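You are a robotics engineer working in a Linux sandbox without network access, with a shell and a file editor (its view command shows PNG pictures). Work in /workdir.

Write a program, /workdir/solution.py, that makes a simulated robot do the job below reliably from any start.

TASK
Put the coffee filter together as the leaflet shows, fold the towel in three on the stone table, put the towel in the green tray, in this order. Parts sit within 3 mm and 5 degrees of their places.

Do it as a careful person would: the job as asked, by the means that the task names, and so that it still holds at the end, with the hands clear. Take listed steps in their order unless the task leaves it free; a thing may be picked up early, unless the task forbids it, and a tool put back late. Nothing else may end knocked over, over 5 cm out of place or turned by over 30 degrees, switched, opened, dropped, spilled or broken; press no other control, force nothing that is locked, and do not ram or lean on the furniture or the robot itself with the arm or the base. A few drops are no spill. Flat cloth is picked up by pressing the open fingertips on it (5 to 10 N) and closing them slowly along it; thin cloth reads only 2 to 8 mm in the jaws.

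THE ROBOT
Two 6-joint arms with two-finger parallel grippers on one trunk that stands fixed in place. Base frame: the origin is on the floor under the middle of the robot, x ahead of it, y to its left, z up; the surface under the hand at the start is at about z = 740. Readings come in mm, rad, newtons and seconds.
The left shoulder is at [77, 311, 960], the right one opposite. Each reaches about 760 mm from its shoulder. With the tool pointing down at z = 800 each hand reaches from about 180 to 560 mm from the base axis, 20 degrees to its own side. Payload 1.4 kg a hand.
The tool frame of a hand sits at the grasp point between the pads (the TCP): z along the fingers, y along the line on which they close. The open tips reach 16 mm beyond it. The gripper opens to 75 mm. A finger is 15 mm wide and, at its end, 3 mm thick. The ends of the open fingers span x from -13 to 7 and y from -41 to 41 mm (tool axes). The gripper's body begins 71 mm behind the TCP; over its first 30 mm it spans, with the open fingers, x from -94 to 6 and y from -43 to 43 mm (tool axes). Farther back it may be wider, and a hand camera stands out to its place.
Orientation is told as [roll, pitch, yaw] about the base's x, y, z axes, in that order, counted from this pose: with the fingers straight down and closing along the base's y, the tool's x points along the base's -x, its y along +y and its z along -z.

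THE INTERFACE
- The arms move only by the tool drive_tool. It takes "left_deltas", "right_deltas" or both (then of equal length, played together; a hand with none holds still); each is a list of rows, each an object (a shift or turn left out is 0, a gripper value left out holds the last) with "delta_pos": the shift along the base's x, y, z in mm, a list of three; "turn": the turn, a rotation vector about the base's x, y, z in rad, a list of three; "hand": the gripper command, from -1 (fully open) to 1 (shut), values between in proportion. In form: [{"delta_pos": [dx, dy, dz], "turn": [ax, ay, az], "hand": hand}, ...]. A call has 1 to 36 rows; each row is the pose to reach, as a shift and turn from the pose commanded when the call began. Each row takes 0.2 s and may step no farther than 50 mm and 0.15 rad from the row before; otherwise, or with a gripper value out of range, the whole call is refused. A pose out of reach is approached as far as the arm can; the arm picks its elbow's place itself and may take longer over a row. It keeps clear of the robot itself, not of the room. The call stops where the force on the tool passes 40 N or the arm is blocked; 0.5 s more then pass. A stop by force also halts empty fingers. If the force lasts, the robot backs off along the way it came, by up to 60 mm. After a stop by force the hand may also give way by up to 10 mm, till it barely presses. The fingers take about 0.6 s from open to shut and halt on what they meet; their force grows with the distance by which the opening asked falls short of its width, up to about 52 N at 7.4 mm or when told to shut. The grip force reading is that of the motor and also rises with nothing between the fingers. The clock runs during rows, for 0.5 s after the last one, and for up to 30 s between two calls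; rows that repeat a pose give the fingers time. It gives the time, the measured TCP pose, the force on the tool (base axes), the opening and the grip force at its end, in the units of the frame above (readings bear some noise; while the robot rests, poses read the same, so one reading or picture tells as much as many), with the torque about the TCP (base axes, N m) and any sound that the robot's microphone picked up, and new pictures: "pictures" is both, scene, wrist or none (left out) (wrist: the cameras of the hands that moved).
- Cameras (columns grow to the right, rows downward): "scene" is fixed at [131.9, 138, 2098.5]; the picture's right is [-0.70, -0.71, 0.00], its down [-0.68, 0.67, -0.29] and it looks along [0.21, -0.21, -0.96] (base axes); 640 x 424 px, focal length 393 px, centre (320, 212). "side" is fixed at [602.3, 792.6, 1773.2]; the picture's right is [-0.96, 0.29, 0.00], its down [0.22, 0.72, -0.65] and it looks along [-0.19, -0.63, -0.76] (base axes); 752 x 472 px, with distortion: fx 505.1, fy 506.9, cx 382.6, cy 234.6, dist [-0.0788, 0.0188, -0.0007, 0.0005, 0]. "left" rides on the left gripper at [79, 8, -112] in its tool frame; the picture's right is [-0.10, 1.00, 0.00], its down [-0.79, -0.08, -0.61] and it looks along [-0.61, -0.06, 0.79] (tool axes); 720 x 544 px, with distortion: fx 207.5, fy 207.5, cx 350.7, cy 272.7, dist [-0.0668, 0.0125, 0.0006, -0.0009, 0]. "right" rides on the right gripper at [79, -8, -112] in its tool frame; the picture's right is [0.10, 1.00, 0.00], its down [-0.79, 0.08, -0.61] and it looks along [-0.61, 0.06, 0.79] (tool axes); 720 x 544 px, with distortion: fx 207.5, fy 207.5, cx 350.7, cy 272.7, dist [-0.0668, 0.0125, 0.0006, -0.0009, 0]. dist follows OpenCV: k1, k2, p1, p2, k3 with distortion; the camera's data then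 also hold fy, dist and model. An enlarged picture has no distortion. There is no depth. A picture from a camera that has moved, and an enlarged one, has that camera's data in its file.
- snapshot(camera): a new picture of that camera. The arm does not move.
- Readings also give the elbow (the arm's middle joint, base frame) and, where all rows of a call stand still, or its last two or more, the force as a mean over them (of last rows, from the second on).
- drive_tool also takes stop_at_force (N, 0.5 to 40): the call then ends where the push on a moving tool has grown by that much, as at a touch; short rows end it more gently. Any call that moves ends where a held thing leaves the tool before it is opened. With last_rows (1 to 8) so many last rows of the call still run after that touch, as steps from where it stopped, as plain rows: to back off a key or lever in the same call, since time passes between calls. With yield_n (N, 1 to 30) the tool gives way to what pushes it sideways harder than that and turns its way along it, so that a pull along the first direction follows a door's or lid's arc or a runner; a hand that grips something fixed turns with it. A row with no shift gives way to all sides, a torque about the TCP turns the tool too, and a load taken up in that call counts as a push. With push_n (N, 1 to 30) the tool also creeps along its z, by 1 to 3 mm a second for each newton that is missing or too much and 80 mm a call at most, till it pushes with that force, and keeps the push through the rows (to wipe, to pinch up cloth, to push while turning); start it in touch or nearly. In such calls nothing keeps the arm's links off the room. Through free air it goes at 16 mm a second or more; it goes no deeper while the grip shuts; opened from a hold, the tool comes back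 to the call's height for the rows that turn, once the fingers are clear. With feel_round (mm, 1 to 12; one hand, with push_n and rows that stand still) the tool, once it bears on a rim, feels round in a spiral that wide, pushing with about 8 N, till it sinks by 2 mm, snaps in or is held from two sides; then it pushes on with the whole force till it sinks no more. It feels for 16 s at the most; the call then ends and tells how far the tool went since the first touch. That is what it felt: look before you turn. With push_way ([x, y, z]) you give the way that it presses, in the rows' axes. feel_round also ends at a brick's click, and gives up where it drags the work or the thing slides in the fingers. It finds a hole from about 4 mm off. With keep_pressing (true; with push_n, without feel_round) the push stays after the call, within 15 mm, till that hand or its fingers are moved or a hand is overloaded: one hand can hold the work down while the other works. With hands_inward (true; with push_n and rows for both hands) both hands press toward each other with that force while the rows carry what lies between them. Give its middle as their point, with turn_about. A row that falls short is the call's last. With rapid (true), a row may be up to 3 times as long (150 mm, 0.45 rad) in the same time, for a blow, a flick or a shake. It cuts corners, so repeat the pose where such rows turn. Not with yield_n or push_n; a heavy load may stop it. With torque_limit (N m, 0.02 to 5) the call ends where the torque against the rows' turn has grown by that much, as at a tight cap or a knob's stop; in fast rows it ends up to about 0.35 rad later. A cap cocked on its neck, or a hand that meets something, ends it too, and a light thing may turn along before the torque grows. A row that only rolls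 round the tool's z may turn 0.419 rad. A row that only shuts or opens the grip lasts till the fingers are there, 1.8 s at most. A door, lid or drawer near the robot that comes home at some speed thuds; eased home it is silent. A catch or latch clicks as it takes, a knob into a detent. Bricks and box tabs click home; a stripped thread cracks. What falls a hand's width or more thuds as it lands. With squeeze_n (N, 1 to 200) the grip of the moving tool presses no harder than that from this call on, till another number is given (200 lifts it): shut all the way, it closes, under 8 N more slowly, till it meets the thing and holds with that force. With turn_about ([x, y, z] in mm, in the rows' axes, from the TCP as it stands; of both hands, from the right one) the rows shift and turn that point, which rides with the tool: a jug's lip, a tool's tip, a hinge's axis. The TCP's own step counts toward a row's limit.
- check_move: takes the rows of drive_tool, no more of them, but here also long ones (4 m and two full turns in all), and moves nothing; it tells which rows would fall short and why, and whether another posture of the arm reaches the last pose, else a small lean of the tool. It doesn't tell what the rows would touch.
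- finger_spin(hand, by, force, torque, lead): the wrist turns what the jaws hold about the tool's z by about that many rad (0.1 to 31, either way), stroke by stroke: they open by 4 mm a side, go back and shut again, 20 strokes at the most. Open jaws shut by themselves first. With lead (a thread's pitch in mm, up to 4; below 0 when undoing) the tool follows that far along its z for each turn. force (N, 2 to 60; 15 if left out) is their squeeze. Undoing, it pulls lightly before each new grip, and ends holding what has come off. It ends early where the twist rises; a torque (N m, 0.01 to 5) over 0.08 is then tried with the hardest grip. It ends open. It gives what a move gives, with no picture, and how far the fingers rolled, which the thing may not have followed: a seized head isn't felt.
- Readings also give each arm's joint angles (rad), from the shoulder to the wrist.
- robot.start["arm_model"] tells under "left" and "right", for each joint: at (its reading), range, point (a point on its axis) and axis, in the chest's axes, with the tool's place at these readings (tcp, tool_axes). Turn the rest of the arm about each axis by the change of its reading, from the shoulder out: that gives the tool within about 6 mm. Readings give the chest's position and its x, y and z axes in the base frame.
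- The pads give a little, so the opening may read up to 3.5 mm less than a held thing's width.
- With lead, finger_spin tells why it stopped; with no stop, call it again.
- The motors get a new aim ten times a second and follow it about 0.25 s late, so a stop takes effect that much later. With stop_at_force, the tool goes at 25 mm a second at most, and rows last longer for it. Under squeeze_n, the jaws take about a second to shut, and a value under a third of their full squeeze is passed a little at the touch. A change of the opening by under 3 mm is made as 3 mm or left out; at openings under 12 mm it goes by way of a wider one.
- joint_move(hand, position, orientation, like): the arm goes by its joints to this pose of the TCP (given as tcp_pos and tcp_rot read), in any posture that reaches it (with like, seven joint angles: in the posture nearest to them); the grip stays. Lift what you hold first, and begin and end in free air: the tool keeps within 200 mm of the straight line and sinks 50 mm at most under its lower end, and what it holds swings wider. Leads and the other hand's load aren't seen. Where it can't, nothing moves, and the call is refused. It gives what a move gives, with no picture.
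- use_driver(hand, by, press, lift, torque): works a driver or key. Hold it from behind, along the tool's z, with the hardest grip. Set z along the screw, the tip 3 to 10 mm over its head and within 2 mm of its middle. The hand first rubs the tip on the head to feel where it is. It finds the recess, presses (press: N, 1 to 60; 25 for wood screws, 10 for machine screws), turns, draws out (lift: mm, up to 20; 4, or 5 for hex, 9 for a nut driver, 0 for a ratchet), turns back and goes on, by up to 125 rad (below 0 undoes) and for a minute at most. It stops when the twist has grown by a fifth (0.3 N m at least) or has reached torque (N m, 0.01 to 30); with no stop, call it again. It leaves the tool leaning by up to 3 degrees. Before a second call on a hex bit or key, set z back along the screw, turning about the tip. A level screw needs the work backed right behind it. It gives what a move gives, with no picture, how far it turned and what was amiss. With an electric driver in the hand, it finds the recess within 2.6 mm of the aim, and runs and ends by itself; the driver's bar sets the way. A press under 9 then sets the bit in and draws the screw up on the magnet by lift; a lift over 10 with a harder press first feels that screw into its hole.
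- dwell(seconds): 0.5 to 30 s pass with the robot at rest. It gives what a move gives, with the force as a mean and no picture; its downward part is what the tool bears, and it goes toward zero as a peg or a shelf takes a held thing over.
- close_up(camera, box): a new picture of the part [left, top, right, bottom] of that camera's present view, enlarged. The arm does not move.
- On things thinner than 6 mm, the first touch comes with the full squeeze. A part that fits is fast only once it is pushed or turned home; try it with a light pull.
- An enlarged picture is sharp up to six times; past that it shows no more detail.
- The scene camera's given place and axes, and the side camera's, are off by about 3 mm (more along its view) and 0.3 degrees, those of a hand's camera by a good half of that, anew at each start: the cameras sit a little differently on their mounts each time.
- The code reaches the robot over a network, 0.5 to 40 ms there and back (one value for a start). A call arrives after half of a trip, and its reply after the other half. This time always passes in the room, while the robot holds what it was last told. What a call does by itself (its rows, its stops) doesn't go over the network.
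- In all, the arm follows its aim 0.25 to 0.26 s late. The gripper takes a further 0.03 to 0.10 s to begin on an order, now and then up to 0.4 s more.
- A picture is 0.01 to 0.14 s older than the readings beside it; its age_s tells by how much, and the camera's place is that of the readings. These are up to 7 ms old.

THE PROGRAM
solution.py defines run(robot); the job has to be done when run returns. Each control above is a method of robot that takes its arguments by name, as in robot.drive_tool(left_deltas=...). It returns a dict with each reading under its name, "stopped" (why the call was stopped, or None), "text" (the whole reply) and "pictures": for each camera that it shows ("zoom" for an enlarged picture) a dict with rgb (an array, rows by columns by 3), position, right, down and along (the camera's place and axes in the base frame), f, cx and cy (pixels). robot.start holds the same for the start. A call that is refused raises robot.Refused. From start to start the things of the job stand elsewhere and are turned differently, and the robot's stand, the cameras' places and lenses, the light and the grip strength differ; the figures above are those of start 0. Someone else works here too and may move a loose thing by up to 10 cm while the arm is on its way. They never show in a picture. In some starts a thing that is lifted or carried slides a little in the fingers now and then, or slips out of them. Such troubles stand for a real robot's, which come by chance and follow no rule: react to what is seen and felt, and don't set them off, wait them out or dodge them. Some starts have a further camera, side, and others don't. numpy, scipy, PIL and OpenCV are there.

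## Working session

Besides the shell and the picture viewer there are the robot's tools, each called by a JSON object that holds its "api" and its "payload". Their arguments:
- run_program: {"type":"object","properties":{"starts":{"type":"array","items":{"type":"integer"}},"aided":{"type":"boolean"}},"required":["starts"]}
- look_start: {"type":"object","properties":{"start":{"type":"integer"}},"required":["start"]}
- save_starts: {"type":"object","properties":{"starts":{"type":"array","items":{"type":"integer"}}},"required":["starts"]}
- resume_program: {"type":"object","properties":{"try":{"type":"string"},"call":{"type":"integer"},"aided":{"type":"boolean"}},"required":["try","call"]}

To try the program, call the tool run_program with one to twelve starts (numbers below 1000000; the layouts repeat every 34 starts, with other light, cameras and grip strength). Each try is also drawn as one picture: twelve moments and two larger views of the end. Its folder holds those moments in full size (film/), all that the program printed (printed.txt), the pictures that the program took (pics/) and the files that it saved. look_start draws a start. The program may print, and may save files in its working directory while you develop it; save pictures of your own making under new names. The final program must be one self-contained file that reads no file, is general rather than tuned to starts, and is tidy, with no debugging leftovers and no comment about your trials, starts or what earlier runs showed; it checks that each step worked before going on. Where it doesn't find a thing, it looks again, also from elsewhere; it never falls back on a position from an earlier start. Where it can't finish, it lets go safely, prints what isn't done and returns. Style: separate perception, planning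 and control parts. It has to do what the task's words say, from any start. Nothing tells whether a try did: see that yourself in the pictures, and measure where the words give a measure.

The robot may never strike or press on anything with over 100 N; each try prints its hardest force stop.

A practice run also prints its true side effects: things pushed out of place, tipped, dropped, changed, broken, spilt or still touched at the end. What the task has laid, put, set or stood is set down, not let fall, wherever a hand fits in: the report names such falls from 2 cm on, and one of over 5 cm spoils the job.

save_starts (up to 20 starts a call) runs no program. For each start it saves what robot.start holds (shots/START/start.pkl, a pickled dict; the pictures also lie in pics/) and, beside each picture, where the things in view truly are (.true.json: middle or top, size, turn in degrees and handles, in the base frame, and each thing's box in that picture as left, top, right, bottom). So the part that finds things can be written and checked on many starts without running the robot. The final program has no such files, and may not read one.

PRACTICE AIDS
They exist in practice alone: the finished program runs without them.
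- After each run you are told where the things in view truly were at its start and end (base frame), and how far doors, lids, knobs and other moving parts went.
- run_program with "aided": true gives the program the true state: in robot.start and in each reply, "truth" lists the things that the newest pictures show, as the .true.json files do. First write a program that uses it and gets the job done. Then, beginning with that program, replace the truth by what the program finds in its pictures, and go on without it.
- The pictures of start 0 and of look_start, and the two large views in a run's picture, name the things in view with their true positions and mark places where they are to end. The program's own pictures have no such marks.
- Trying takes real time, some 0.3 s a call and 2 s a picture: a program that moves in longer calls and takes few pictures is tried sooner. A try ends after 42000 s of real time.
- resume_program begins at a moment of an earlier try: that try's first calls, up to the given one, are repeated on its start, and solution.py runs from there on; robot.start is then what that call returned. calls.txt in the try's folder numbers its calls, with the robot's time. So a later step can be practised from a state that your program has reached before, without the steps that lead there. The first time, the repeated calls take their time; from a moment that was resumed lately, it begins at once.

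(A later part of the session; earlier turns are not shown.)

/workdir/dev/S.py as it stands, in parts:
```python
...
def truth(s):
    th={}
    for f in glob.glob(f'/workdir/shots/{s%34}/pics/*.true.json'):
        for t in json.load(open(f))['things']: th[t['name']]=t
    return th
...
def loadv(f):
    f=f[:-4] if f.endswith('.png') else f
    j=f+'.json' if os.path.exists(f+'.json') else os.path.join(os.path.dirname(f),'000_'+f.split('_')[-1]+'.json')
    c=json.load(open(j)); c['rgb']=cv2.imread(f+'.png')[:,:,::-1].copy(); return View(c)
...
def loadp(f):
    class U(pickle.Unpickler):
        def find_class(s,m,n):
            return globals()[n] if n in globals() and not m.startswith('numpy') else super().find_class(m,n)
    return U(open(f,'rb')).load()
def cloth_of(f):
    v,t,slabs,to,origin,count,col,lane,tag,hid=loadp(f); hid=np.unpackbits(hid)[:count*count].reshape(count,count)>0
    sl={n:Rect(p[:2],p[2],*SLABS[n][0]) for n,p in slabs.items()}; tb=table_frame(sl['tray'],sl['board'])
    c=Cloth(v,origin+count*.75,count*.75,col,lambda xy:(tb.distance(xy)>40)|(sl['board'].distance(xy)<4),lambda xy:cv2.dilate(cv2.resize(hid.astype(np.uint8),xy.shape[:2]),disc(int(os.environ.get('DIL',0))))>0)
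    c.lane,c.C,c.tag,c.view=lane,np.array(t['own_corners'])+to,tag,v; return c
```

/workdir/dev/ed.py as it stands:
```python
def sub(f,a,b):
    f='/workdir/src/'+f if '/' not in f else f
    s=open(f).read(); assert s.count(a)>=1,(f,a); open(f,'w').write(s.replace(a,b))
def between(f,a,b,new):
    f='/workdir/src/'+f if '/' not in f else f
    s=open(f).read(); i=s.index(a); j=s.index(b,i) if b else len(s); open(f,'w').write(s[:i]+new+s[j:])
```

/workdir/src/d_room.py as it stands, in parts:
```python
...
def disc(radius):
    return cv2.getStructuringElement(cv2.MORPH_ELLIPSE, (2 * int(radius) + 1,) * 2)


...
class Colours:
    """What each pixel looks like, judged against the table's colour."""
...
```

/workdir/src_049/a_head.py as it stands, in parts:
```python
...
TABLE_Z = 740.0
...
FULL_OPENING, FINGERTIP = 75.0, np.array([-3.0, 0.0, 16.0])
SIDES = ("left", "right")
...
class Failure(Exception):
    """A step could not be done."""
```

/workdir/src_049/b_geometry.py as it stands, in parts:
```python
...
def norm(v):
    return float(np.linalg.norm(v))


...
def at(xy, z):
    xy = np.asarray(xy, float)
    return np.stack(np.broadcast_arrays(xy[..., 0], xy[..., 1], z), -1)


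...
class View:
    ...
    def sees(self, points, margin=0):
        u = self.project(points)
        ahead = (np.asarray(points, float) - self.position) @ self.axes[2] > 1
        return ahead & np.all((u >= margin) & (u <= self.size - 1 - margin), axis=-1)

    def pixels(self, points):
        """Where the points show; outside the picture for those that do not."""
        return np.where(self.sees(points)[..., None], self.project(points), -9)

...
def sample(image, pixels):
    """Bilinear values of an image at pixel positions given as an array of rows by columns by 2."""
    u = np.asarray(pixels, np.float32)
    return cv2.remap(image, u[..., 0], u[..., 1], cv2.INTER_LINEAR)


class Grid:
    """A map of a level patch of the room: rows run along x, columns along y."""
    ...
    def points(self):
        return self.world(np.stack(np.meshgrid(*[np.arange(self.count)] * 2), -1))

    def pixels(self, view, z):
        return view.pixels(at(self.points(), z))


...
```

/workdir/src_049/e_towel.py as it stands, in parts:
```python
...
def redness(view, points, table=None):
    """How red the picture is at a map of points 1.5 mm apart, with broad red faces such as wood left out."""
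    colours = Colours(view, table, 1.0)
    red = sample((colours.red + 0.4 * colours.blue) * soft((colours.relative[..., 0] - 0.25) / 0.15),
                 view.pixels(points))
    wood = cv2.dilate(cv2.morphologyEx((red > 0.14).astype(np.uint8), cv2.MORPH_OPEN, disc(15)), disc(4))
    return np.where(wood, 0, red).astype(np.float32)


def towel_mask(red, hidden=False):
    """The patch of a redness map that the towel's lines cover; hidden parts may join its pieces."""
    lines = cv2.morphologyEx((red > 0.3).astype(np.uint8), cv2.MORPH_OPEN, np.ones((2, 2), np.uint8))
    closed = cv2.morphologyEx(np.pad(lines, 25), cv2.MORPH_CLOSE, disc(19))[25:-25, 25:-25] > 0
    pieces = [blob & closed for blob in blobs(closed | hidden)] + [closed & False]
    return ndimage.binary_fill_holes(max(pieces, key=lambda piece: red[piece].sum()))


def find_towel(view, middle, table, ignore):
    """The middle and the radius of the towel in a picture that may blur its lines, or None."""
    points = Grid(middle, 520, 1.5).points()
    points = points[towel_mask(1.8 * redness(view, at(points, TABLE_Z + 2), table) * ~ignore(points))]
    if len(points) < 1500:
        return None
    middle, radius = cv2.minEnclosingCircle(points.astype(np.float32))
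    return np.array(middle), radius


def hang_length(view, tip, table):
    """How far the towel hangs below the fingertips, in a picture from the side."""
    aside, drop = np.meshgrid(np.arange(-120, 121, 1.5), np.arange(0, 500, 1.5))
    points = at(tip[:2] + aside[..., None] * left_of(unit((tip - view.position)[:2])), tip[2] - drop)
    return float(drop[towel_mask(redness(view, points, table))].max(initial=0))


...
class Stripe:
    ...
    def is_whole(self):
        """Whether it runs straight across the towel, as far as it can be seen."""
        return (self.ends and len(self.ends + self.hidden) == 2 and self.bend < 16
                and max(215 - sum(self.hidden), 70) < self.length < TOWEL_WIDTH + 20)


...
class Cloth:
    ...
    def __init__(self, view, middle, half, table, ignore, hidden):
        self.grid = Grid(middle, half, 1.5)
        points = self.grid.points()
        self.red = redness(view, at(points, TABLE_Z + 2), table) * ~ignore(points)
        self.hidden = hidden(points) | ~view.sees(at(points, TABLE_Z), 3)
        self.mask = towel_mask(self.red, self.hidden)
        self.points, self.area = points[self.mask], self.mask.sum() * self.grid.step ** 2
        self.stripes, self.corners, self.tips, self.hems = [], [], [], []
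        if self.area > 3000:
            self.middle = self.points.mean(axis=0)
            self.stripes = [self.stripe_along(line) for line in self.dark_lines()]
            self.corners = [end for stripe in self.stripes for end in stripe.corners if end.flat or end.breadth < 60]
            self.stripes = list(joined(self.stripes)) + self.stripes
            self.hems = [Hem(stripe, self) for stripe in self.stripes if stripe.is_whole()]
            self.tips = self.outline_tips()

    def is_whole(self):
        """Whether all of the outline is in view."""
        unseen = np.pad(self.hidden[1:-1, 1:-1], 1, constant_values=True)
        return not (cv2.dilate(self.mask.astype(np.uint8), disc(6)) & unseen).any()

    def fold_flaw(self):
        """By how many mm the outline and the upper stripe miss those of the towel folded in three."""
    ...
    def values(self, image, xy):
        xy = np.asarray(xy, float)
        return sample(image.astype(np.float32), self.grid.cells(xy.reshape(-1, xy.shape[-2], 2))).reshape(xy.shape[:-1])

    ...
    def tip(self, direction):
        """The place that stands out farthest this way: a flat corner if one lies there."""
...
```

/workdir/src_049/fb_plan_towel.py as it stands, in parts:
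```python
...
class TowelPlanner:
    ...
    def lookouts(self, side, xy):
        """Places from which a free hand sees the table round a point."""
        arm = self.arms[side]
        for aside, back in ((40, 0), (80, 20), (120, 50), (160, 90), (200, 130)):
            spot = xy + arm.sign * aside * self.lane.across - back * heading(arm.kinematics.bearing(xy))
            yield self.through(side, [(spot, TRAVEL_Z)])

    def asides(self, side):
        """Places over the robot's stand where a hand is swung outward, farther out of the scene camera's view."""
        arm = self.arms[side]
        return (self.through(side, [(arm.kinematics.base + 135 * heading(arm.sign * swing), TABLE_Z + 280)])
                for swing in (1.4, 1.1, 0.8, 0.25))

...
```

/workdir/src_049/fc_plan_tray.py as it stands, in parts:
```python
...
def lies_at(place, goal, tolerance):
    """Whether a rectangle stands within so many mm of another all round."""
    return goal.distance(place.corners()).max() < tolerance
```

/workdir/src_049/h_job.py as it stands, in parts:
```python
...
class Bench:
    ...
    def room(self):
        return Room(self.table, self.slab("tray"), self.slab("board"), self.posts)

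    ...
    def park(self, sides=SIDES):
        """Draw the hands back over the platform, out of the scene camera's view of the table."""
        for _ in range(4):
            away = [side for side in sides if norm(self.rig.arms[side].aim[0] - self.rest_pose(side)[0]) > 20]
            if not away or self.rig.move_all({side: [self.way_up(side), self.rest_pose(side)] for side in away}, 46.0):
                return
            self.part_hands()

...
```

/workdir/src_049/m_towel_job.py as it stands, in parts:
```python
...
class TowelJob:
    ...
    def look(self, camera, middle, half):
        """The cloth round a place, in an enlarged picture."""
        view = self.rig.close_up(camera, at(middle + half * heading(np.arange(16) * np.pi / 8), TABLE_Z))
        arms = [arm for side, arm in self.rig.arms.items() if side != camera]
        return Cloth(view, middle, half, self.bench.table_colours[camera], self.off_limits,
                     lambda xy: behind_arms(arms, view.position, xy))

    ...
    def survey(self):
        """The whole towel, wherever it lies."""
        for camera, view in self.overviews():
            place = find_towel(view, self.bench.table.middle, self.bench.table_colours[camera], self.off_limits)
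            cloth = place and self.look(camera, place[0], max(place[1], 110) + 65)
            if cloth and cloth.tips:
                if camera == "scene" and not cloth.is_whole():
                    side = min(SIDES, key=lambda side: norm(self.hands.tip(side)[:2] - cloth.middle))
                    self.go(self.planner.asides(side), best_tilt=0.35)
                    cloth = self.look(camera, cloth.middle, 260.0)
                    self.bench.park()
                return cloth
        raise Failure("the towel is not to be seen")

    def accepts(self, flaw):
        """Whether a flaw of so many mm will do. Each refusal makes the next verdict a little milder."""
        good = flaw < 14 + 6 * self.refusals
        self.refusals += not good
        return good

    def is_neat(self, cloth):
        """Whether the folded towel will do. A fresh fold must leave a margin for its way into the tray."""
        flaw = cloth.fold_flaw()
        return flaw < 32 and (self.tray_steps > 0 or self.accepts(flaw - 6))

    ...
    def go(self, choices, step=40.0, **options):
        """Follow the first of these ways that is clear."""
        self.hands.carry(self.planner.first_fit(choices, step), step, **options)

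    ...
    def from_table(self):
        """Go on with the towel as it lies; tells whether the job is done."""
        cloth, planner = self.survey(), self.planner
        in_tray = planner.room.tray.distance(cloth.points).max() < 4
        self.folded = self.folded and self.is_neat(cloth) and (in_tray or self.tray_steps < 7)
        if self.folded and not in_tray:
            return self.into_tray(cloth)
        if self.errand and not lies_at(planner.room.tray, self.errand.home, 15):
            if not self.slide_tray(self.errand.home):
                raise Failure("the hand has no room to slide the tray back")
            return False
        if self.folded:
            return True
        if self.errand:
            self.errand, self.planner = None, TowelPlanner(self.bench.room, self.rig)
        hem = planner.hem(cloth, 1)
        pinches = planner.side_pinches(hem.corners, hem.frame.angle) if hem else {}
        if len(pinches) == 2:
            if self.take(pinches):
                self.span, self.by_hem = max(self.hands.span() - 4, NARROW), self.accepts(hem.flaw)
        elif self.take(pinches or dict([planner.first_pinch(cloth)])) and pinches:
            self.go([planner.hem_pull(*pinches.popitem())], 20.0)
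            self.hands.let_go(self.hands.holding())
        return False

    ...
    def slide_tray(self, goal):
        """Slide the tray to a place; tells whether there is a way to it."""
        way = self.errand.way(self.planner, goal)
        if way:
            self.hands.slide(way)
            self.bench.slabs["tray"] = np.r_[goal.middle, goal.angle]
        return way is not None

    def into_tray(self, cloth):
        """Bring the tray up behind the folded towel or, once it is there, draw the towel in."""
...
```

View /workdir/dev/m.png

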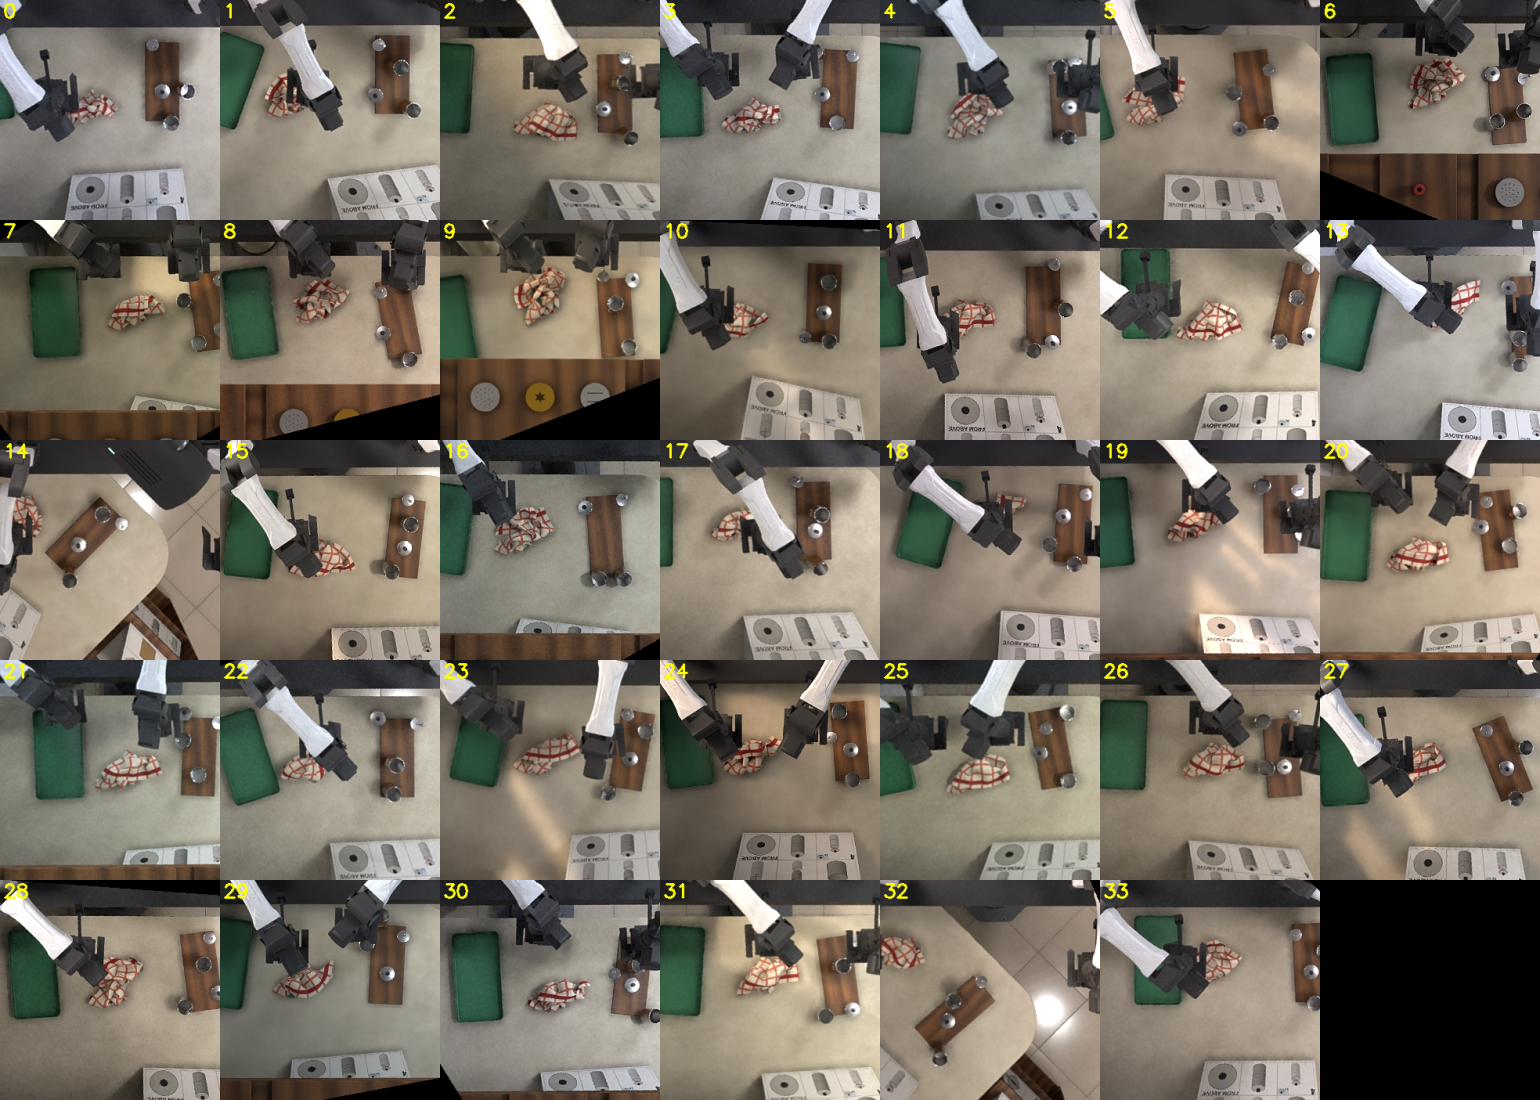

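```bash
cd /workdir/dev; cat > t64.py <<'EOF'
from S import *
seen={}
for f in glob.glob('/workdir/runs/*/pics/000_scene.json')+glob.glob('/workdir/shots/*/pics/000_scene.json'):
    d=f.split('/')[3]; s=int(d.split('start')[-1].split('_')[0])
    if s in seen or not os.path.exists(f[:-5]+'.png'): continue
    v=loadv(f[:-5]); T=truth(s); t=T['stone table']; c=t.get('top') or t.get('centre')
    g=Grid((480,c[1]),400,4.0); p=g.points(); col=Colours(v); b=sample(col.board,v.pixels(at(p,TABLE_Z))); sel=abs(p[...,1]-c[1]+50)<120
    xs=np.unique(p[...,0]); fr=np.array([np.mean(b[sel&(p[...,0]==x)]>.5) for x in xs]); x=xs[np.argmax(np.r_[fr>.9,True][:len(xs)])] if (fr>.9).any() else 999
    seen[s]=(x,v.position,c[0])
for s,(x,p,c) in sorted(seen.items(),key=lambda k:k[1][0])[:22]: print(s,x,p.astype(int),c)
print(len(seen),np.percentile([v[1] for v in seen.values()],[0,5,50,95,100],axis=0))
EOF
python3 t64.py
```

```text
143 536.0 [ 808  319 2096] 595.0
40 580.0 [ 788  218 2116] 595.0
142 592.0 [ 779  -78 2136] 595.0
9 592.0 [ 770  202 2120] 595.0
50 636.0 [ 748   65 2128] 595.0
6 652.0 [ 741 -131 2139] 595.0
149 660.0 [ 727   98 2144] 595.0
8 692.0 [ 701  132 2138] 595.0
137 732.0 [ 567   72 2147] 545.0
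102 744.0 [ 558 -144 2161] 545.0
79 764.0 [ 554 -266 2152] 545.0
126 776.0 [ 549 -433 2066] 545.0
7 792.0 [ 623  342 2123] 595.0
70 796.0 [ 611 -146 2161] 595.0
122 800.0 [ 623  401 2071] 595.0
16 804.0 [ 602  125 2138] 595.0
29 820.0 [ 505   15 2148] 545.0
131 824.0 [ 495   11 2148] 545.0
158 828.0 [ 600  237 2124] 595.0
114 828.0 [ 507 -460 2074] 545.0
21 848.0 [ 571  398 2108] 595.0
127 860.0 [ 566  190 2130] 595.0
134 [[-113.8  -510.2  2029.4 ]
 [  76.38 -437.92 2064.45]
 [ 320.25  -78.6  2113.5 ]
 [ 710.74  379.15 2158.73]
 [ 808.3   454.4  2166.7 ]]
```

```bash
cd /workdir/dev; cat > /tmp/p.py <<'EOF'
from ed import *
sub('e_towel.py','''    """How red the picture is at a map of points 1.5 mm apart, with broad red faces such as wood left out."""''','''    """How red the picture is at a map of points 1.5 mm apart, and the broad red faces, such as wood, left out of it."""''')
sub('e_towel.py','    return np.where(wood, 0, red).astype(np.float32)','    return np.where(wood, 0, red).astype(np.float32), wood > 0')
sub('e_towel.py','towel_mask(1.8 * redness(view, at(points, TABLE_Z + 2), table) * ~ignore(points))','towel_mask(1.8 * redness(view, at(points, TABLE_Z + 2), table)[0] * ~ignore(points))')
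sub('e_towel.py','towel_mask(redness(view, points, table))','towel_mask(redness(view, points, table)[0])')
sub('e_towel.py','''        self.red = redness(view, at(points, TABLE_Z + 2), table) * ~ignore(points)
        self.hidden = hidden(points) | ~view.sees(at(points, TABLE_Z), 3)
        self.mask = towel_mask(self.red, self.hidden)
''','''        (red, wood), ignored = redness(view, at(points, TABLE_Z + 2), table), ignore(points)
        self.red, self.hidden = red * ~ignored, hidden(points) | ~view.sees(at(points, TABLE_Z), 3)
        self.mask = towel_mask(self.red, self.hidden)
        self.hidden |= wood & (cv2.dilate(ignored.astype(np.uint8), disc(12)) == 0)
''')
between('m_towel_job.py','''                if camera == "scene" and not cloth.is_whole():''','''    def accepts(''','''                return self.look_again(cloth) if camera == "scene" and not cloth.is_whole() else cloth
        raise Failure("the towel is not to be seen")

    def look_again(self, cloth):
        """A fuller view of a towel that an arm or a shelf hides in part from the scene camera."""
        side, middle = min(SIDES, key=lambda side: norm(self.hands.tip(side)[:2] - cloth.middle)), cloth.middle
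        self.go(self.planner.asides(side), best_tilt=0.35)
        views = [cloth, self.look("scene", middle, 260.0)]
        if self.folded and not views[-1].is_whole():
            self.go(self.planner.lookouts(side, middle), 45.0, openings={side: FULL_OPENING}, best_tilt=0.35)
            views.append(self.look(side, middle, 230.0))
        self.bench.park()
        return max(views[::-1], key=lambda view: view.area * bool(view.tips))

''')
sub('m_towel_job.py','''        self.folded = self.folded and self.is_neat(cloth) and (in_tray or self.tray_steps < 7)
        if self.folded and not in_tray:
            return self.into_tray(cloth)
        if self.errand and not lies_at(planner.room.tray, self.errand.home, 15):
            if not self.slide_tray(self.errand.home):
                raise Failure("the hand has no room to slide the tray back")
            return False
        if self.folded:
            return True
''','''        self.folded = self.folded and (in_tray or self.tray_steps < 7 and self.is_neat(cloth))
        if self.folded and not in_tray:
            return self.into_tray(cloth)
        if self.errand and not lies_at(planner.room.tray, self.errand.home, 15):
            if not self.slide_tray(self.errand.home):
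                raise Failure("the hand has no room to slide the tray back")
            return False
        self.folded = self.folded and self.is_neat(cloth)
        if self.folded:
            return True
''')
EOF
PYTHONPATH=.:$PYTHONPATH python3 /tmp/p.py; grep -n "redness" *.py | grep -v "^t[0-9]" | head; cat > t65.py <<'EOF'
from S import *
n=0; ch=0
for f in sorted(glob.glob('/workdir/runs/049*/look_*.pkl')):
    tag=loadp(f)[8]
    if not tag.startswith('surv'): continue
    c=cloth_of(f); n+=1
    if not c.is_whole(): print(f[14:],tag,'flaw %.0f'%c.fold_flaw(),len(c.tips),len(c.hems))
print(n)
EOF
python3 t65.py; W=250 ./lg.sh 049 'stops so far|TROUBLE|PACKET|DRAWN|LIFTED|DONE' 147 144 | cut -c1-250
```

```text
049_start143/look_1103.pkl surv flaw 108 4 2
049_start143/look_1118.pkl surv flaw 98 5 0
049_start143/look_1245.pkl survF flaw inf 1 0
049_start143/look_1259.pkl surv flaw 22 6 1
049_start143/look_1373.pkl surv flaw 121 8 2
049_start143/look_1387.pkl surv flaw 111 6 2
049_start143/look_1401.pkl surv flaw 113 7 2
049_start143/look_1417.pkl surv flaw 113 8 2
049_start143/look_1432.pkl surv flaw 109 8 0
049_start143/look_1570.pkl surv flaw 76 5 2
049_start143/look_1637.pkl surv flaw 76 4 2
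049_start143/look_398.pkl surv flaw 114 4 2
049_start143/look_408.pkl surv flaw 108 3 2
049_start143/look_631.pkl survF flaw inf 3 0
049_start143/look_645.pkl surv flaw 18 4 1
049_start143/look_906.pkl survF flaw 71 2 1
049_start147/look_334.pkl surv flaw 113 4 2
049_start147/look_565.pkl survF flaw 23 5 2
049_start149/look_510.pkl survF flaw 8 5 1
121
== 144
PACKET #432 t527 flaw 8 true [4 3 2 3] hems 282 278 288 x 136 out 354 at [ -4 299] z 9
PACKET #448 t552 flaw 9 true [4 3 2 3] hems 282 278 288 x 137 out 160 at [   0 -183] z 9
LIFTED [12.4, 3.1]
DRAWN inset 26 [12.4, 3.1] True
PACKET #467 t581 flaw 19 true [13  9  8 21] hems 280 257 293 x 147 out 14 at [-36  15] z 29
PACKET #632 t873 flaw 8 true [11  8  1 18] hems 281 270 291 x 132 out 380 at [  0 323] z 9
PACKET #648 t898 flaw 6 true [11  8  1 18] hems 281 270 292 x 132 out 160 at [  9 185] z 9
LIFTED [3.2, 7.0]
DRAWN inset 17 [3.2, 7.0] True
PACKET #667 t934 flaw 6 true [ 9  3  0 13] hems 282 274 284 x 135 out -6 at [-19 -13] z 19
PACKET #683 t959 flaw 6 true [ 8  2  1 11] hems 282 273 285 x 135 out -6 at [-21 -10] z 20
DONE t982 towel 718
== 147
PACKET #366 t443 flaw 15 true [ 3 12 10  2] hems 275 283 285 x 137 out 464 at [ 30 412] z 12
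#371 t=452/899 r[2] [358.8, -330.4, 762.6] F[-0.1, -0.2, 0.6] op 3.1 {'squeeze_n': 35.0} stops so far: 1, the hardest at 40 N stopped in row 1 (right hand): the force on the tool passed its limit at 40 N (the readings are from after the stop); the co
#372 t=459/908 r[33] [471.6, -66.5, 769.9] F[-4.8, -2.5, -0.1] op 2.6  stops so far: 1, the hardest at 40 N
#373 t=461/909 r[2] [471.4, -66.0, 770.4] F[-1.9, -0.8, -0.2] op 19.7  stops so far: 1, the hardest at 40 N
#374 t=462/910 r[6] [479.2, -68.0, 952.1] F[0.6, 0.0, -0.7] op 19.7  stops so far: 1, the hardest at 40 N
#375 t=463/911 r[2] [473.5, -68.9, 955.1] F[1.8, 0.7, 1.0] op 44.6  stops so far: 1, the hardest at 40 N
#376 t=467/913 r[15] [178.5, -324.0, 1024.8] F[-0.6, 0.0, -2.2] op 44.6  stops so far: 1, the hardest at 40 N
#379 t=469/914 l[1] [169.7, 328.5, 1033.1] F[-0.2, 0.3, 0.5] op 45.4  stops so far: 1, the hardest at 40 N
PACKET #382 t469 flaw 14 true [ 3 12 10  2] hems 275 283 285 x 137 out 165 at [ 60 186] z 12
#385 t=476/921 r[21] [472.1, -68.7, 790.9] F[0.2, -0.2, 0.9] op 19.7  stops so far: 1, the hardest at 40 N
#386 t=477/922 r[1] [480.6, -62.8, 790.1] F[-4.8, -2.8, 0.9] op 19.7  stops so far: 1, the hardest at 40 N
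#387 t=478/922 r[1] [475.8, -65.0, 790.4] F[2.7, 0.9, -0.1] op 19.7  stops so far: 1, the hardest at 40 N
#388 t=479/923 r[3] [476.9, -65.6, 766.5] F[-0.4, -0.4, 1.8] op 19.7 {'stop_at_force': 14.0} stops so far: 1, the hardest at 40 N
#389 t=481/925 r[2] [476.4, -65.5, 766.0] F[-2.9, -2.3, 2.5] op 2.6 {'squeeze_n': 35.0} stops so far: 1, the hardest at 40 N
#390 t=488/934 r[33] [358.8, -331.1, 768.4] F[1.9, -0.3, -3.1] op 2.9  stops so far: 1, the hardest at 40 N
#391 t=490/936 r[2] [358.6, -331.0, 768.0] F[-0.1, 0.3, 0.2] op 19.7  stops so far: 1, the hardest at 40 N
#392 t=492/937 r[6] [366.6, -331.0, 949.7] F[0.6, 0.0, -0.4] op 19.7  stops so far: 1, the hardest at 40 N
#393 t=493/937 r[2] [358.9, -330.3, 951.7] F[0.8, -0.8, -0.6] op 44.6  stops so far: 1, the hardest at 40 N
#394 t=494/939 r[6] [177.5, -327.8, 1027.0] F[-1.7, 1.9, -1.4] op 44.6  stops so far: 1, the hardest at 40 N
#399 t=500/943 r[16] [408.4, -137.4, 763.7] F[-0.4, 0.5, 1.2] op 35.8  stops so far: 1, the hardest at 40 N
#400 t=501/945 r[1] [410.2, -134.6, 764.1] F[3.2, 1.3, -1.7] op 35.8  stops so far: 1, the hardest at 40 N
#401 t=506/956 r[16] [412.1, -113.5, 758.6] F[0.2, -2.0, 8.3] op 1.9 {'push_n': 7.0, 'push_way': [0, 0, -1], 'squeeze_n': 15.0} stops so far: 1, the hardest at 40 N
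#402 t=507/960 r[6] [501.2, -191.3, 766.6] F[-4.4, -0.7, -0.4] op 1.9  stops so far: 1, the hardest at 40 N
#403 t=509/963 r[2] [498.8, -193.0, 767.4] F[-5.7, -1.5, 1.0] op 44.6  stops so far: 1, the hardest at 40 N
#404 t=510/964 r[6] [499.2, -189.1, 951.0] F[1.6, -0.4, -0.4] op 44.6  stops so far: 1, the hardest at 40 N
#405 t=513/966 r[10] [176.0, -327.4, 1028.1] F[0.1, 0.1, 0.9] op 44.6  stops so far: 1, the hardest at 40 N
#409 t=519/971 l[17] [449.4, 53.5, 766.5] F[-0.3, -0.3, 1.9] op 48.5 r[17] [499.5, -198.4, 765.3] F[-2.8, -1.2, 1.2] op 36.0  stops so far: 1, the hardest at 40 N
#410 t=520/972 l[1] [447.7, 47.7, 766.2] F[3.1, -1.0, -1.3] op 48.5  stops so far: 1, the hardest at 40 N
#411 t=525/990 l[16] [449.6, 44.6, 757.9] F[-3.9, 3.2, 8.7] op 4.1 r[16] [496.2, -181.5, 758.5] F[-2.7, -2.7, 8.5] op 1.9 {'push_n': 7.0, 'push_way': [0, 0, -1], 'squeeze_n': 15.0} stops so far: 1, the hardest at 40 N
#413 t=528/1004 l[15] [423.0, 37.7, 1149.3] F[-0.8, 1.0, -1.8] op 3.8 r[15] [427.2, -170.8, 1151.9] F[0.2, 1.3, -1.1] op 1.9  stops so far: 1, the hardest at 40 N
#414 t=529/1006 l[1] [427.2, 49.0, 1160.2] F[-0.5, -0.8, -1.1] op 3.6 r[1] [424.2, -183.6, 1158.3] F[-2.3, -1.3, -2.4] op 1.9  stops so far: 1, the hardest at 40 N
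#415 t=530/1008 l[1] [427.2, 56.7, 1160.5] F[2.8, -3.8, 3.7] op 3.8 r[1] [425.2, -189.8, 1151.2] F[3.3, 1.8, 2.7] op 1.9  stops so far: 1, the hardest at 40 N
#416 t=531/1010 l[1] [427.4, 59.4, 1161.3] F[4.0, -7.7, 2.8] op 3.8 r[1] [427.7, -193.4, 1157.3] F[3.4, 5.5, 3.6] op 1.9  stops so far: 1, the hardest at 40 N
#420 t=537/1027 l[22] [248.9, 57.0, 867.1] F[0.9, -5.6, -1.1] op 3.8 r[22] [239.6, -189.8, 863.5] F[2.3, 3.8, -0.4] op 1.9  stops so far: 1, the hardest at 40 N
#423 t=540/1036 l[6] [251.0, 60.5, 872.5] F[1.7, -6.8, -0.4] op 3.6 r[6] [237.0, -195.1, 868.5] F[1.3, 4.8, 0.3] op 1.9  stops so far: 1, the hardest at 40 N
#424 t=541/1039 l[2] [249.3, 70.6, 867.2] F[3.1, -1.2, 0.0] op 45.1  stops so far: 1, the hardest at 40 N
#425 t=542/1042 l[5] [249.3, 73.4, 950.5] F[1.2, -0.1, -0.8] op 45.1  stops so far: 1, the hardest at 40 N
#426 t=545/1046 l[8] [168.9, 331.1, 1030.1] F[-0.6, 0.4, -1.0] op 45.1  stops so far: 1, the hardest at 40 N
#427 t=548/1056 r[17] [396.6, 4.3, 1212.3] F[1.6, 1.7, 1.5] op 1.9  stops so far: 1, the hardest at 40 N
#428 t=552/1062 l[1] [166.1, 331.5, 1030.6] F[0.0, -1.0, -1.2] op 0.0  stops so far: 1, the hardest at 40 N
#431 t=556/1071 r[13] [305.4, -248.7, 952.7] F[2.0, 0.2, 0.6] op 1.9  stops so far: 1, the hardest at 40 N
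#433 t=559/1076 l[10] [380.8, -0.9, 952.2] F[-1.7, 2.4, -1.1] op 74.6  stops so far: 1, the hardest at 40 N
#437 t=562/1084 l[10] [309.7, 4.5, 767.8] F[0.5, 0.9, 0.8] op 48.5  stops so far: 1, the hardest at 40 N
#438 t=572/1117 l[16] [308.1, -1.4, 758.6] F[1.5, -2.2, 9.5] op 2.6 {'push_n': 7.0, 'push_way': [0, 0, -1], 'squeeze_n': 15.0} stops so far: 1, the hardest at 40 N
#440 t=576/1127 l[16] [438.9, 111.5, 1038.9] F[4.1, -1.6, 2.1] op 2.4 r[16] [427.5, -247.0, 1034.8] F[-4.3, -0.6, -3.0] op 1.9  stops so far: 1, the hardest at 40 N
#441 t=577/1129 l[1] [436.2, 117.5, 1040.6] F[3.5, -2.6, 3.6] op 2.4 r[1] [430.1, -252.2, 1034.9] F[-1.0, -0.2, -0.3] op 1.9  stops so far: 1, the hardest at 40 N
#442 t=578/1131 l[1] [434.4, 128.9, 1039.9] F[3.4, -2.1, 2.5] op 2.4 r[1] [431.5, -263.9, 1036.7] F[2.9, 0.4, 0.2] op 1.9  stops so far: 1, the hardest at 40 N
#443 t=578/1133 l[1] [436.1, 140.4, 1040.7] F[4.3, -2.7, 1.5] op 2.4 r[1] [428.4, -276.5, 1036.3] F[4.5, 0.4, 2.2] op 1.9  stops so far: 1, the hardest at 40 N
#444 t=579/1135 l[1] [438.2, 151.6, 1040.7] F[4.1, -3.9, 2.0] op 2.4 r[1] [428.5, -287.8, 1035.9] F[3.3, 0.8, 0.4] op 1.9  stops so far: 1, the hardest at 40 N
#447 t=585/1148 l[18] [275.0, 141.9, 795.0] F[0.8, 0.8, 3.0] op 2.4 r[18] [261.9, -275.7, 793.7] F[2.4, 0.8, -2.3] op 1.9  stops so far: 1, the hardest at 40 N
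#450 t=588/1157 l[6] [272.5, 150.2, 793.0] F[1.7, -1.3, -1.6] op 2.4 r[6] [261.5, -280.7, 793.9] F[-2.3, 1.2, 0.4] op 1.9  stops so far: 1, the hardest at 40 N
#451 t=589/1160 l[2] [277.4, 147.9, 794.8] F[2.5, -0.4, -0.7] op 44.9  stops so far: 1, the hardest at 40 N
#452 t=591/1163 l[5] [282.5, 146.3, 954.0] F[0.5, 0.3, -2.1] op 44.9  stops so far: 1, the hardest at 40 N
#455 t=597/1175 l[21] [422.6, -102.4, 767.3] F[0.0, -0.2, 2.0] op 36.2  stops so far: 1, the hardest at 40 N
#456 t=598/1177 l[1] [419.5, -106.5, 767.0] F[1.8, -0.9, -1.9] op 36.2  stops so far: 1, the hardest at 40 N
#457 t=603/1190 l[16] [408.4, -124.6, 760.0] F[3.7, -3.1, 9.9] op 2.4 {'push_n': 7.0, 'push_way': [0, 0, -1], 'squeeze_n': 15.0} stops so far: 1, the hardest at 40 N
#459 t=607/1202 l[16] [423.8, 36.2, 1147.1] F[1.0, 0.1, 1.0] op 2.4 r[16] [424.1, -167.0, 1154.6] F[-2.4, -1.5, -3.8] op 1.9  stops so far: 1, the hardest at 40 N
#460 t=608/1204 l[1] [422.6, 32.9, 1162.2] F[-0.1, 0.4, -1.4] op 2.4 r[1] [424.3, -163.8, 1155.3] F[3.2, 0.9, 3.2] op 1.9  stops so far: 1, the hardest at 40 N
#461 t=608/1206 l[1] [424.6, 46.6, 1157.4] F[2.1, -3.2, 4.0] op 2.4 r[1] [423.7, -176.3, 1157.0] F[2.9, 1.6, 3.3] op 1.9  stops so far: 1, the hardest at 40 N
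#462 t=609/1208 l[1] [424.3, 57.0, 1159.1] F[2.3, -3.8, 3.6] op 2.4 r[1] [423.7, -186.4, 1155.2] F[0.2, 1.1, -2.0] op 1.9  stops so far: 1, the hardest at 40 N
#463 t=610/1210 l[1] [425.8, 59.4, 1161.7] F[0.2, -2.8, -0.2] op 2.4 r[1] [424.8, -192.9, 1156.5] F[-0.3, 2.6, -0.5] op 1.9  stops so far: 1, the hardest at 40 N
#464 t=611/1211 l[1] [428.0, 64.9, 1161.9] F[2.2, -11.8, 3.1] op 2.4 r[1] [423.4, -197.8, 1154.5] F[3.0, 10.9, 3.0] op 1.9  stops so far: 1, the hardest at 40 N
#468 t=618/1225 l[25] [252.1, 61.7, 865.4] F[2.3, -7.8, -0.6] op 2.4 r[25] [243.1, -191.9, 863.9] F[2.4, 6.6, -0.3] op 1.9  stops so far: 1, the hardest at 40 N
#471 t=621/1232 l[7] [372.6, 56.8, 771.1] F[-2.6, -5.9, 1.9] op 2.4 r[7] [364.5, -196.1, 767.6] F[-1.3, 5.0, 0.8] op 1.9  stops so far: 1, the hardest at 40 N
#472 t=622/1234 l[2] [367.9, 79.6, 771.0] F[-2.5, 2.6, 0.2] op 14.4 r[2] [361.2, -215.2, 767.1] F[-0.4, 0.2, 0.8] op 13.9  stops so far: 1, the hardest at 40 N
#473 t=624/1237 l[6] [367.4, 108.4, 789.1] F[0.3, -0.6, -1.5] op 14.4 r[6] [360.3, -243.5, 786.7] F[-0.8, 0.3, -1.7] op 13.9  stops so far: 1, the hardest at 40 N
#474 t=625/1238 l[2] [366.1, 108.8, 790.1] F[-0.2, -0.5, -1.7] op 22.3 r[2] [358.7, -244.0, 787.8] F[0.4, -0.1, -2.6] op 22.1  stops so far: 1, the hardest at 40 N
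#475 t=626/1239 l[6] [371.0, 108.2, 955.2] F[1.6, -0.9, -0.9] op 22.3 r[6] [365.4, -243.4, 949.8] F[0.3, -0.4, -1.3] op 22.1  stops so far: 1, the hardest at 40 N
#476 t=628/1239 l[2] [365.2, 111.3, 956.6] F[-1.2, -0.2, -2.4] op 45.4 r[2] [358.7, -244.6, 950.9] F[-0.3, 0.5, -2.1] op 45.1  stops so far: 1, the hardest at 40 N
#479 t=631/1242 l[9] [174.7, 325.8, 1030.8] F[-0.3, 0.5, -1.7] op 45.4 r[9] [177.4, -326.7, 1026.3] F[-0.5, 0.4, -1.7] op 45.1  stops so far: 1, the hardest at 40 N
#483 t=637/1247 l[17] [457.4, 101.0, 767.4] F[-5.0, 1.8, 0.8] op 36.7 r[17] [476.2, -160.6, 766.0] F[-0.3, -0.5, 1.4] op 36.2  stops so far: 1, the hardest at 40 N
#484 t=638/1247 l[1] [458.0, 96.7, 768.8] F[6.2, -1.8, -1.8] op 36.7  stops so far: 1, the hardest at 40 N
#485 t=643/1260 l[16] [459.0, 75.6, 757.0] F[-4.4, 3.7, 7.0] op 2.6 r[16] [476.9, -141.6, 756.8] F[4.3, 0.3, 10.5] op 1.9 {'push_n': 7.0, 'push_way': [0, 0, -1], 'squeeze_n': 15.0} stops so far: 1, the hardest at 40 N
#487 t=647/1270 l[15] [425.9, 31.8, 1150.0] F[-0.1, -0.1, 1.3] op 2.6 r[15] [425.5, -171.0, 1154.7] F[-1.4, -0.5, -1.9] op 1.9  stops so far: 1, the hardest at 40 N
#488 t=648/1272 l[1] [426.4, 40.8, 1160.5] F[0.4, -0.5, -1.2] op 2.6 r[1] [425.3, -177.9, 1153.8] F[3.3, 2.0, 3.4] op 1.9  stops so far: 1, the hardest at 40 N
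#489 t=648/1274 l[1] [425.4, 45.9, 1157.6] F[2.8, -3.8, 3.7] op 2.6 r[1] [426.5, -183.8, 1156.2] F[3.1, 1.6, 4.2] op 1.9  stops so far: 1, the hardest at 40 N
#490 t=649/1275 l[1] [425.8, 51.0, 1158.3] F[2.2, -3.5, 2.5] op 2.6 r[1] [424.9, -191.1, 1155.4] F[3.0, 2.1, 3.3] op 1.9  stops so far: 1, the hardest at 40 N
#491 t=650/1278 l[1] [427.1, 54.8, 1160.3] F[2.4, -5.2, 5.2] op 2.6 r[1] [426.3, -193.6, 1156.5] F[3.0, 2.6, 3.7] op 1.9  stops so far: 1, the hardest at 40 N
#492 t=651/1279 l[1] [426.4, 58.9, 1160.5] F[-1.1, -3.4, -1.7] op 2.6 r[1] [423.8, -196.4, 1154.7] F[4.0, 6.6, 3.6] op 1.9  stops so far: 1, the hardest at 40 N
#496 t=656/1291 l[18] [602.4, 47.9, 868.0] F[-6.7, 0.2, -1.0] op 2.6 r[18] [598.3, -201.7, 864.1] F[-6.1, 2.0, -1.3] op 1.9  stops so far: 1, the hardest at 40 N
#499 t=663/1307 l[23] [385.0, 36.2, 769.9] F[-3.3, -0.9, 3.0] op 2.6 r[23] [397.5, -209.3, 764.9] F[-1.3, 3.7, 1.3] op 1.9  stops so far: 1, the hardest at 40 N
#500 t=664/1309 l[2] [383.3, 44.7, 767.8] F[-1.0, 1.1, 1.6] op 13.7 r[2] [398.6, -214.7, 764.6] F[-1.0, 0.2, 1.1] op 13.9  stops so far: 1, the hardest at 40 N
#501 t=666/1314 l[6] [378.6, 88.1, 787.0] F[1.2, -2.2, -1.9] op 13.7 r[6] [399.7, -257.0, 782.8] F[-0.2, 1.5, -2.2] op 13.9  stops so far: 1, the hardest at 40 N
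#502 t=667/1314 l[2] [377.4, 89.3, 786.9] F[1.9, -1.8, -1.1] op 21.6 r[2] [397.2, -257.8, 783.2] F[-0.5, 0.1, -2.6] op 21.8  stops so far: 1, the hardest at 40 N
#503 t=669/1316 l[7] [384.8, 88.5, 955.1] F[0.2, -0.2, -0.9] op 21.6 r[7] [406.8, -256.9, 950.0] F[1.0, 1.0, -0.1] op 21.8  stops so far: 1, the hardest at 40 N
#504 t=670/1316 l[2] [379.0, 91.2, 957.2] F[-2.1, 1.3, -2.5] op 44.6 r[2] [399.0, -257.8, 952.1] F[-1.6, 0.3, -1.4] op 44.9  stops so far: 1, the hardest at 40 N
#507 t=674/1319 l[9] [172.9, 328.1, 1029.5] F[-0.1, -1.2, -1.1] op 44.6 r[9] [174.8, -327.4, 1026.9] F[-0.1, 1.8, -1.6] op 44.9  stops so far: 1, the hardest at 40 N
#508 t=674/1319 l[1] [172.2, 327.2, 1029.9] F[0.3, -0.4, -1.8] op 44.6  stops so far: 1, the hardest at 40 N
PACKET #511 t675 flaw 6 true [ 6  3 11 19] hems 280 252 290 x 130 out 423 at [ 13 367] z 5
#512 t=679/1323 r[11] [354.4, -330.8, 789.7] F[-1.4, -0.7, 0.9] op 21.6  stops so far: 1, the hardest at 40 N
#513 t=680/1324 r[1] [363.8, -331.0, 788.1] F[2.6, -0.5, -1.4] op 21.6  stops so far: 1, the hardest at 40 N
#514 t=680/1324 r[1] [358.8, -330.4, 790.3] F[2.2, 0.4, -1.5] op 21.6  stops so far: 1, the hardest at 40 N
#515 t=682/1325 r[3] [357.7, -331.9, 763.1] F[-0.1, -0.2, 0.9] op 21.6 {'stop_at_force': 14.0} stops so far: 1, the hardest at 40 N
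#516 t=684/1327 r[2] [357.9, -331.8, 762.5] F[4.4, -0.9, 4.2] op 2.6 {'squeeze_n': 35.0} stops so far: 1, the hardest at 40 N
#517 t=689/1333 r[21] [439.8, -284.7, 767.6] F[-3.8, 0.1, -0.2] op 2.6  stops so far: 1, the hardest at 40 N
#518 t=694/1338 r[20] [456.3, -75.6, 768.1] F[-4.2, -2.1, -1.1] op 2.6  stops so far: 1, the hardest at 40 N
#519 t=695/1340 r[2] [454.1, -76.6, 767.3] F[2.4, 1.5, -0.3] op 19.7  stops so far: 1, the hardest at 40 N
#520 t=697/1341 r[6] [465.3, -74.6, 954.6] F[0.1, 1.6, -0.3] op 19.7  stops so far: 1, the hardest at 40 N
#521 t=698/1341 r[2] [458.5, -76.9, 955.7] F[-2.1, -0.8, -1.7] op 44.6  stops so far: 1, the hardest at 40 N
#522 t=702/1344 r[16] [177.2, -327.1, 1026.7] F[-0.8, 0.5, -1.6] op 44.6  stops so far: 1, the hardest at 40 N
#525 t=704/1345 l[1] [171.8, 327.1, 1030.7] F[0.0, -0.1, 0.8] op 44.6  stops so far: 1, the hardest at 40 N
PACKET #528 t704 flaw 5 true [ 6  3 11 19] hems 280 252 290 x 129 out 155 at [ -30 -178] z 5
#529 t=709/1350 l[16] [384.2, 86.7, 761.4] F[0.2, 0.5, 1.9] op 49.7 r[16] [418.1, -177.1, 763.4] F[0.3, 0.5, 1.7] op 49.7  stops so far: 1, the hardest at 40 N
#530 t=710/1352 l[1] [385.2, 81.6, 764.8] F[3.1, -1.6, -1.3] op 49.7 r[1] [420.6, -175.6, 763.6] F[1.2, 0.1, -1.2] op 49.7  stops so far: 1, the hardest at 40 N
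#531 t=716/1366 l[16] [391.6, 51.9, 757.1] F[-2.5, 3.6, 7.8] op 4.6 r[16] [419.3, -150.3, 758.2] F[-1.9, -3.4, 9.2] op 11.5 {'push_n': 7.0, 'push_way': [0, 0, -1], 'squeeze_n': 15.0} stops so far: 1, the hardest at 40 N
#532 t=717/1371 l[2] [393.0, 50.9, 756.9] F[-3.3, 1.8, 9.3] op 2.6 r[2] [421.0, -147.3, 761.9] F[2.1, -2.1, 13.7] op 5.8 {'push_n': 7.0, 'push_way': [0, 0, -1], 'squeeze_n': 32.0} stops so far: 1, the hardest at 40 N
#533 t=719/1377 l[4] [391.6, 69.3, 793.3] F[0.3, -1.4, -1.7] op 2.6 r[4] [422.2, -164.0, 789.5] F[0.1, 1.1, -2.4] op 3.1  stops so far: 1, the hardest at 40 N
LIFTED [2.6, 3.1]
#534 t=722/1390 l[11] [570.9, 62.1, 775.9] F[-5.8, 2.7, 1.0] op 2.6 r[11] [607.4, -156.9, 774.7] F[-1.7, 0.3, 2.9] op 3.1  stops so far: 1, the hardest at 40 N
DRAWN inset 15 [2.6, 3.1] True
#537 t=724/1404 l[2] [573.3, 63.6, 775.8] F[-7.0, 3.1, 0.8] op 13.7 r[2] [609.1, -156.8, 775.5] F[1.4, 0.4, 0.7] op 14.2  stops so far: 1, the hardest at 40 N
#538 t=726/1409 l[6] [563.7, 96.2, 796.7] F[0.0, -0.2, -1.1] op 13.7 r[6] [612.5, -195.7, 788.4] F[1.6, 0.2, -1.6] op 14.2  stops so far: 1, the hardest at 40 N
#539 t=727/1410 l[2] [565.0, 94.7, 801.9] F[2.4, -1.1, 0.2] op 21.6 r[2] [612.6, -194.9, 789.3] F[2.9, 1.4, -1.6] op 22.1  stops so far: 1, the hardest at 40 N
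#540 t=729/1411 l[6] [560.7, 95.7, 950.8] F[0.7, -0.2, -1.4] op 21.6 r[6] [611.7, -195.6, 950.7] F[-0.6, -0.2, -0.6] op 22.1  stops so far: 1, the hardest at 40 N
#541 t=730/1412 l[2] [558.5, 97.5, 952.9] F[-1.2, 1.4, -1.9] op 44.6 r[2] [609.4, -196.2, 951.3] F[-1.9, -0.8, -1.1] op 45.1  stops so far: 1, the hardest at 40 N
#544 t=734/1415 l[12] [176.2, 327.3, 1029.6] F[-0.7, 0.6, -1.6] op 44.6 r[12] [179.7, -328.7, 1029.4] F[-0.6, 1.1, -2.0] op 45.1  stops so far: 1, the hardest at 40 N
#545 t=735/1415 l[1] [171.1, 325.9, 1029.3] F[0.2, -0.8, -2.2] op 44.6  stops so far: 1, the hardest at 40 N
PACKET #548 t736 flaw 21 true [10  7  9 21] hems 280 251 287 x 149 out -9 at [-3 -4] z 20
#549 t=742/1421 r[21] [450.7, -77.2, 791.9] F[-0.4, -0.5, -0.2] op 21.1  stops so far: 1, the hardest at 40 N
#550 t=742/1421 r[1] [456.6, -73.8, 788.4] F[0.4, -1.8, 0.8] op 21.1  stops so far: 1, the hardest at 40 N
#551 t=743/1422 r[1] [452.1, -75.0, 787.8] F[0.8, 0.5, -1.3] op 21.1  stops so far: 1, the hardest at 40 N
#552 t=745/1423 r[3] [455.7, -74.0, 767.5] F[-0.3, -0.7, 1.7] op 21.1 {'stop_at_force': 14.0} stops so far: 1, the hardest at 40 N
#553 t=747/1427 r[2] [455.2, -74.1, 766.5] F[3.1, 3.2, 5.2] op 2.6 {'squeeze_n': 35.0} stops so far: 1, the hardest at 40 N
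#554 t=752/1447 r[21] [442.7, -284.9, 767.5] F[4.5, 1.5, -4.0] op 2.9  stops so far: 1, the hardest at 40 N
#555 t=756/1468 r[20] [358.6, -330.8, 767.7] F[2.5, -0.6, -2.8] op 2.9  stops so far: 1, the hardest at 40 N
#556 t=758/1472 r[2] [358.2, -330.3, 767.4] F[0.6, 0.1, -0.5] op 19.7  stops so far: 1, the hardest at 40 N
#557 t=759/1473 r[6] [364.7, -332.0, 950.1] F[0.5, -0.2, -2.1] op 19.7  stops so far: 1, the hardest at 40 N
#558 t=760/1474 r[2] [357.4, -331.3, 951.7] F[1.4, -0.2, -1.0] op 44.6  stops so far: 1, the hardest at 40 N
#559 t=762/1475 r[6] [179.1, -327.5, 1027.3] F[-1.3, 0.2, -2.5] op 44.6  stops so far: 1, the hardest at 40 N
#562 t=764/1477 l[1] [171.1, 325.8, 1029.8] F[0.6, -0.3, -0.1] op 44.6  stops so far: 1, the hardest at 40 N
#566 t=770/1482 r[16] [83.0, -424.7, 1031.3] F[-0.4, -0.4, -1.3] op 44.6  stops so far: 1, the hardest at 40 N
#569 t=774/1485 r[13] [176.2, -325.3, 1028.5] F[-2.0, 0.2, -2.1] op 44.6  stops so far: 1, the hardest at 40 N
PACKET #569 t774 flaw 23 true [11  7 11 22] hems 281 249 285 x 152 out 0 at [ 4 10] z 20
#570 t=776/1486 l[7] [436.6, 208.8, 949.9] F[-3.3, 1.0, -1.1] op 74.6  stops so far: 1, the hardest at 40 N
#574 t=779/1489 l[8] [175.9, 332.1, 1033.5] F[-0.8, 1.1, -1.9] op 74.6  stops so far: 1, the hardest at 40 N
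DONE t779 towel 539
```

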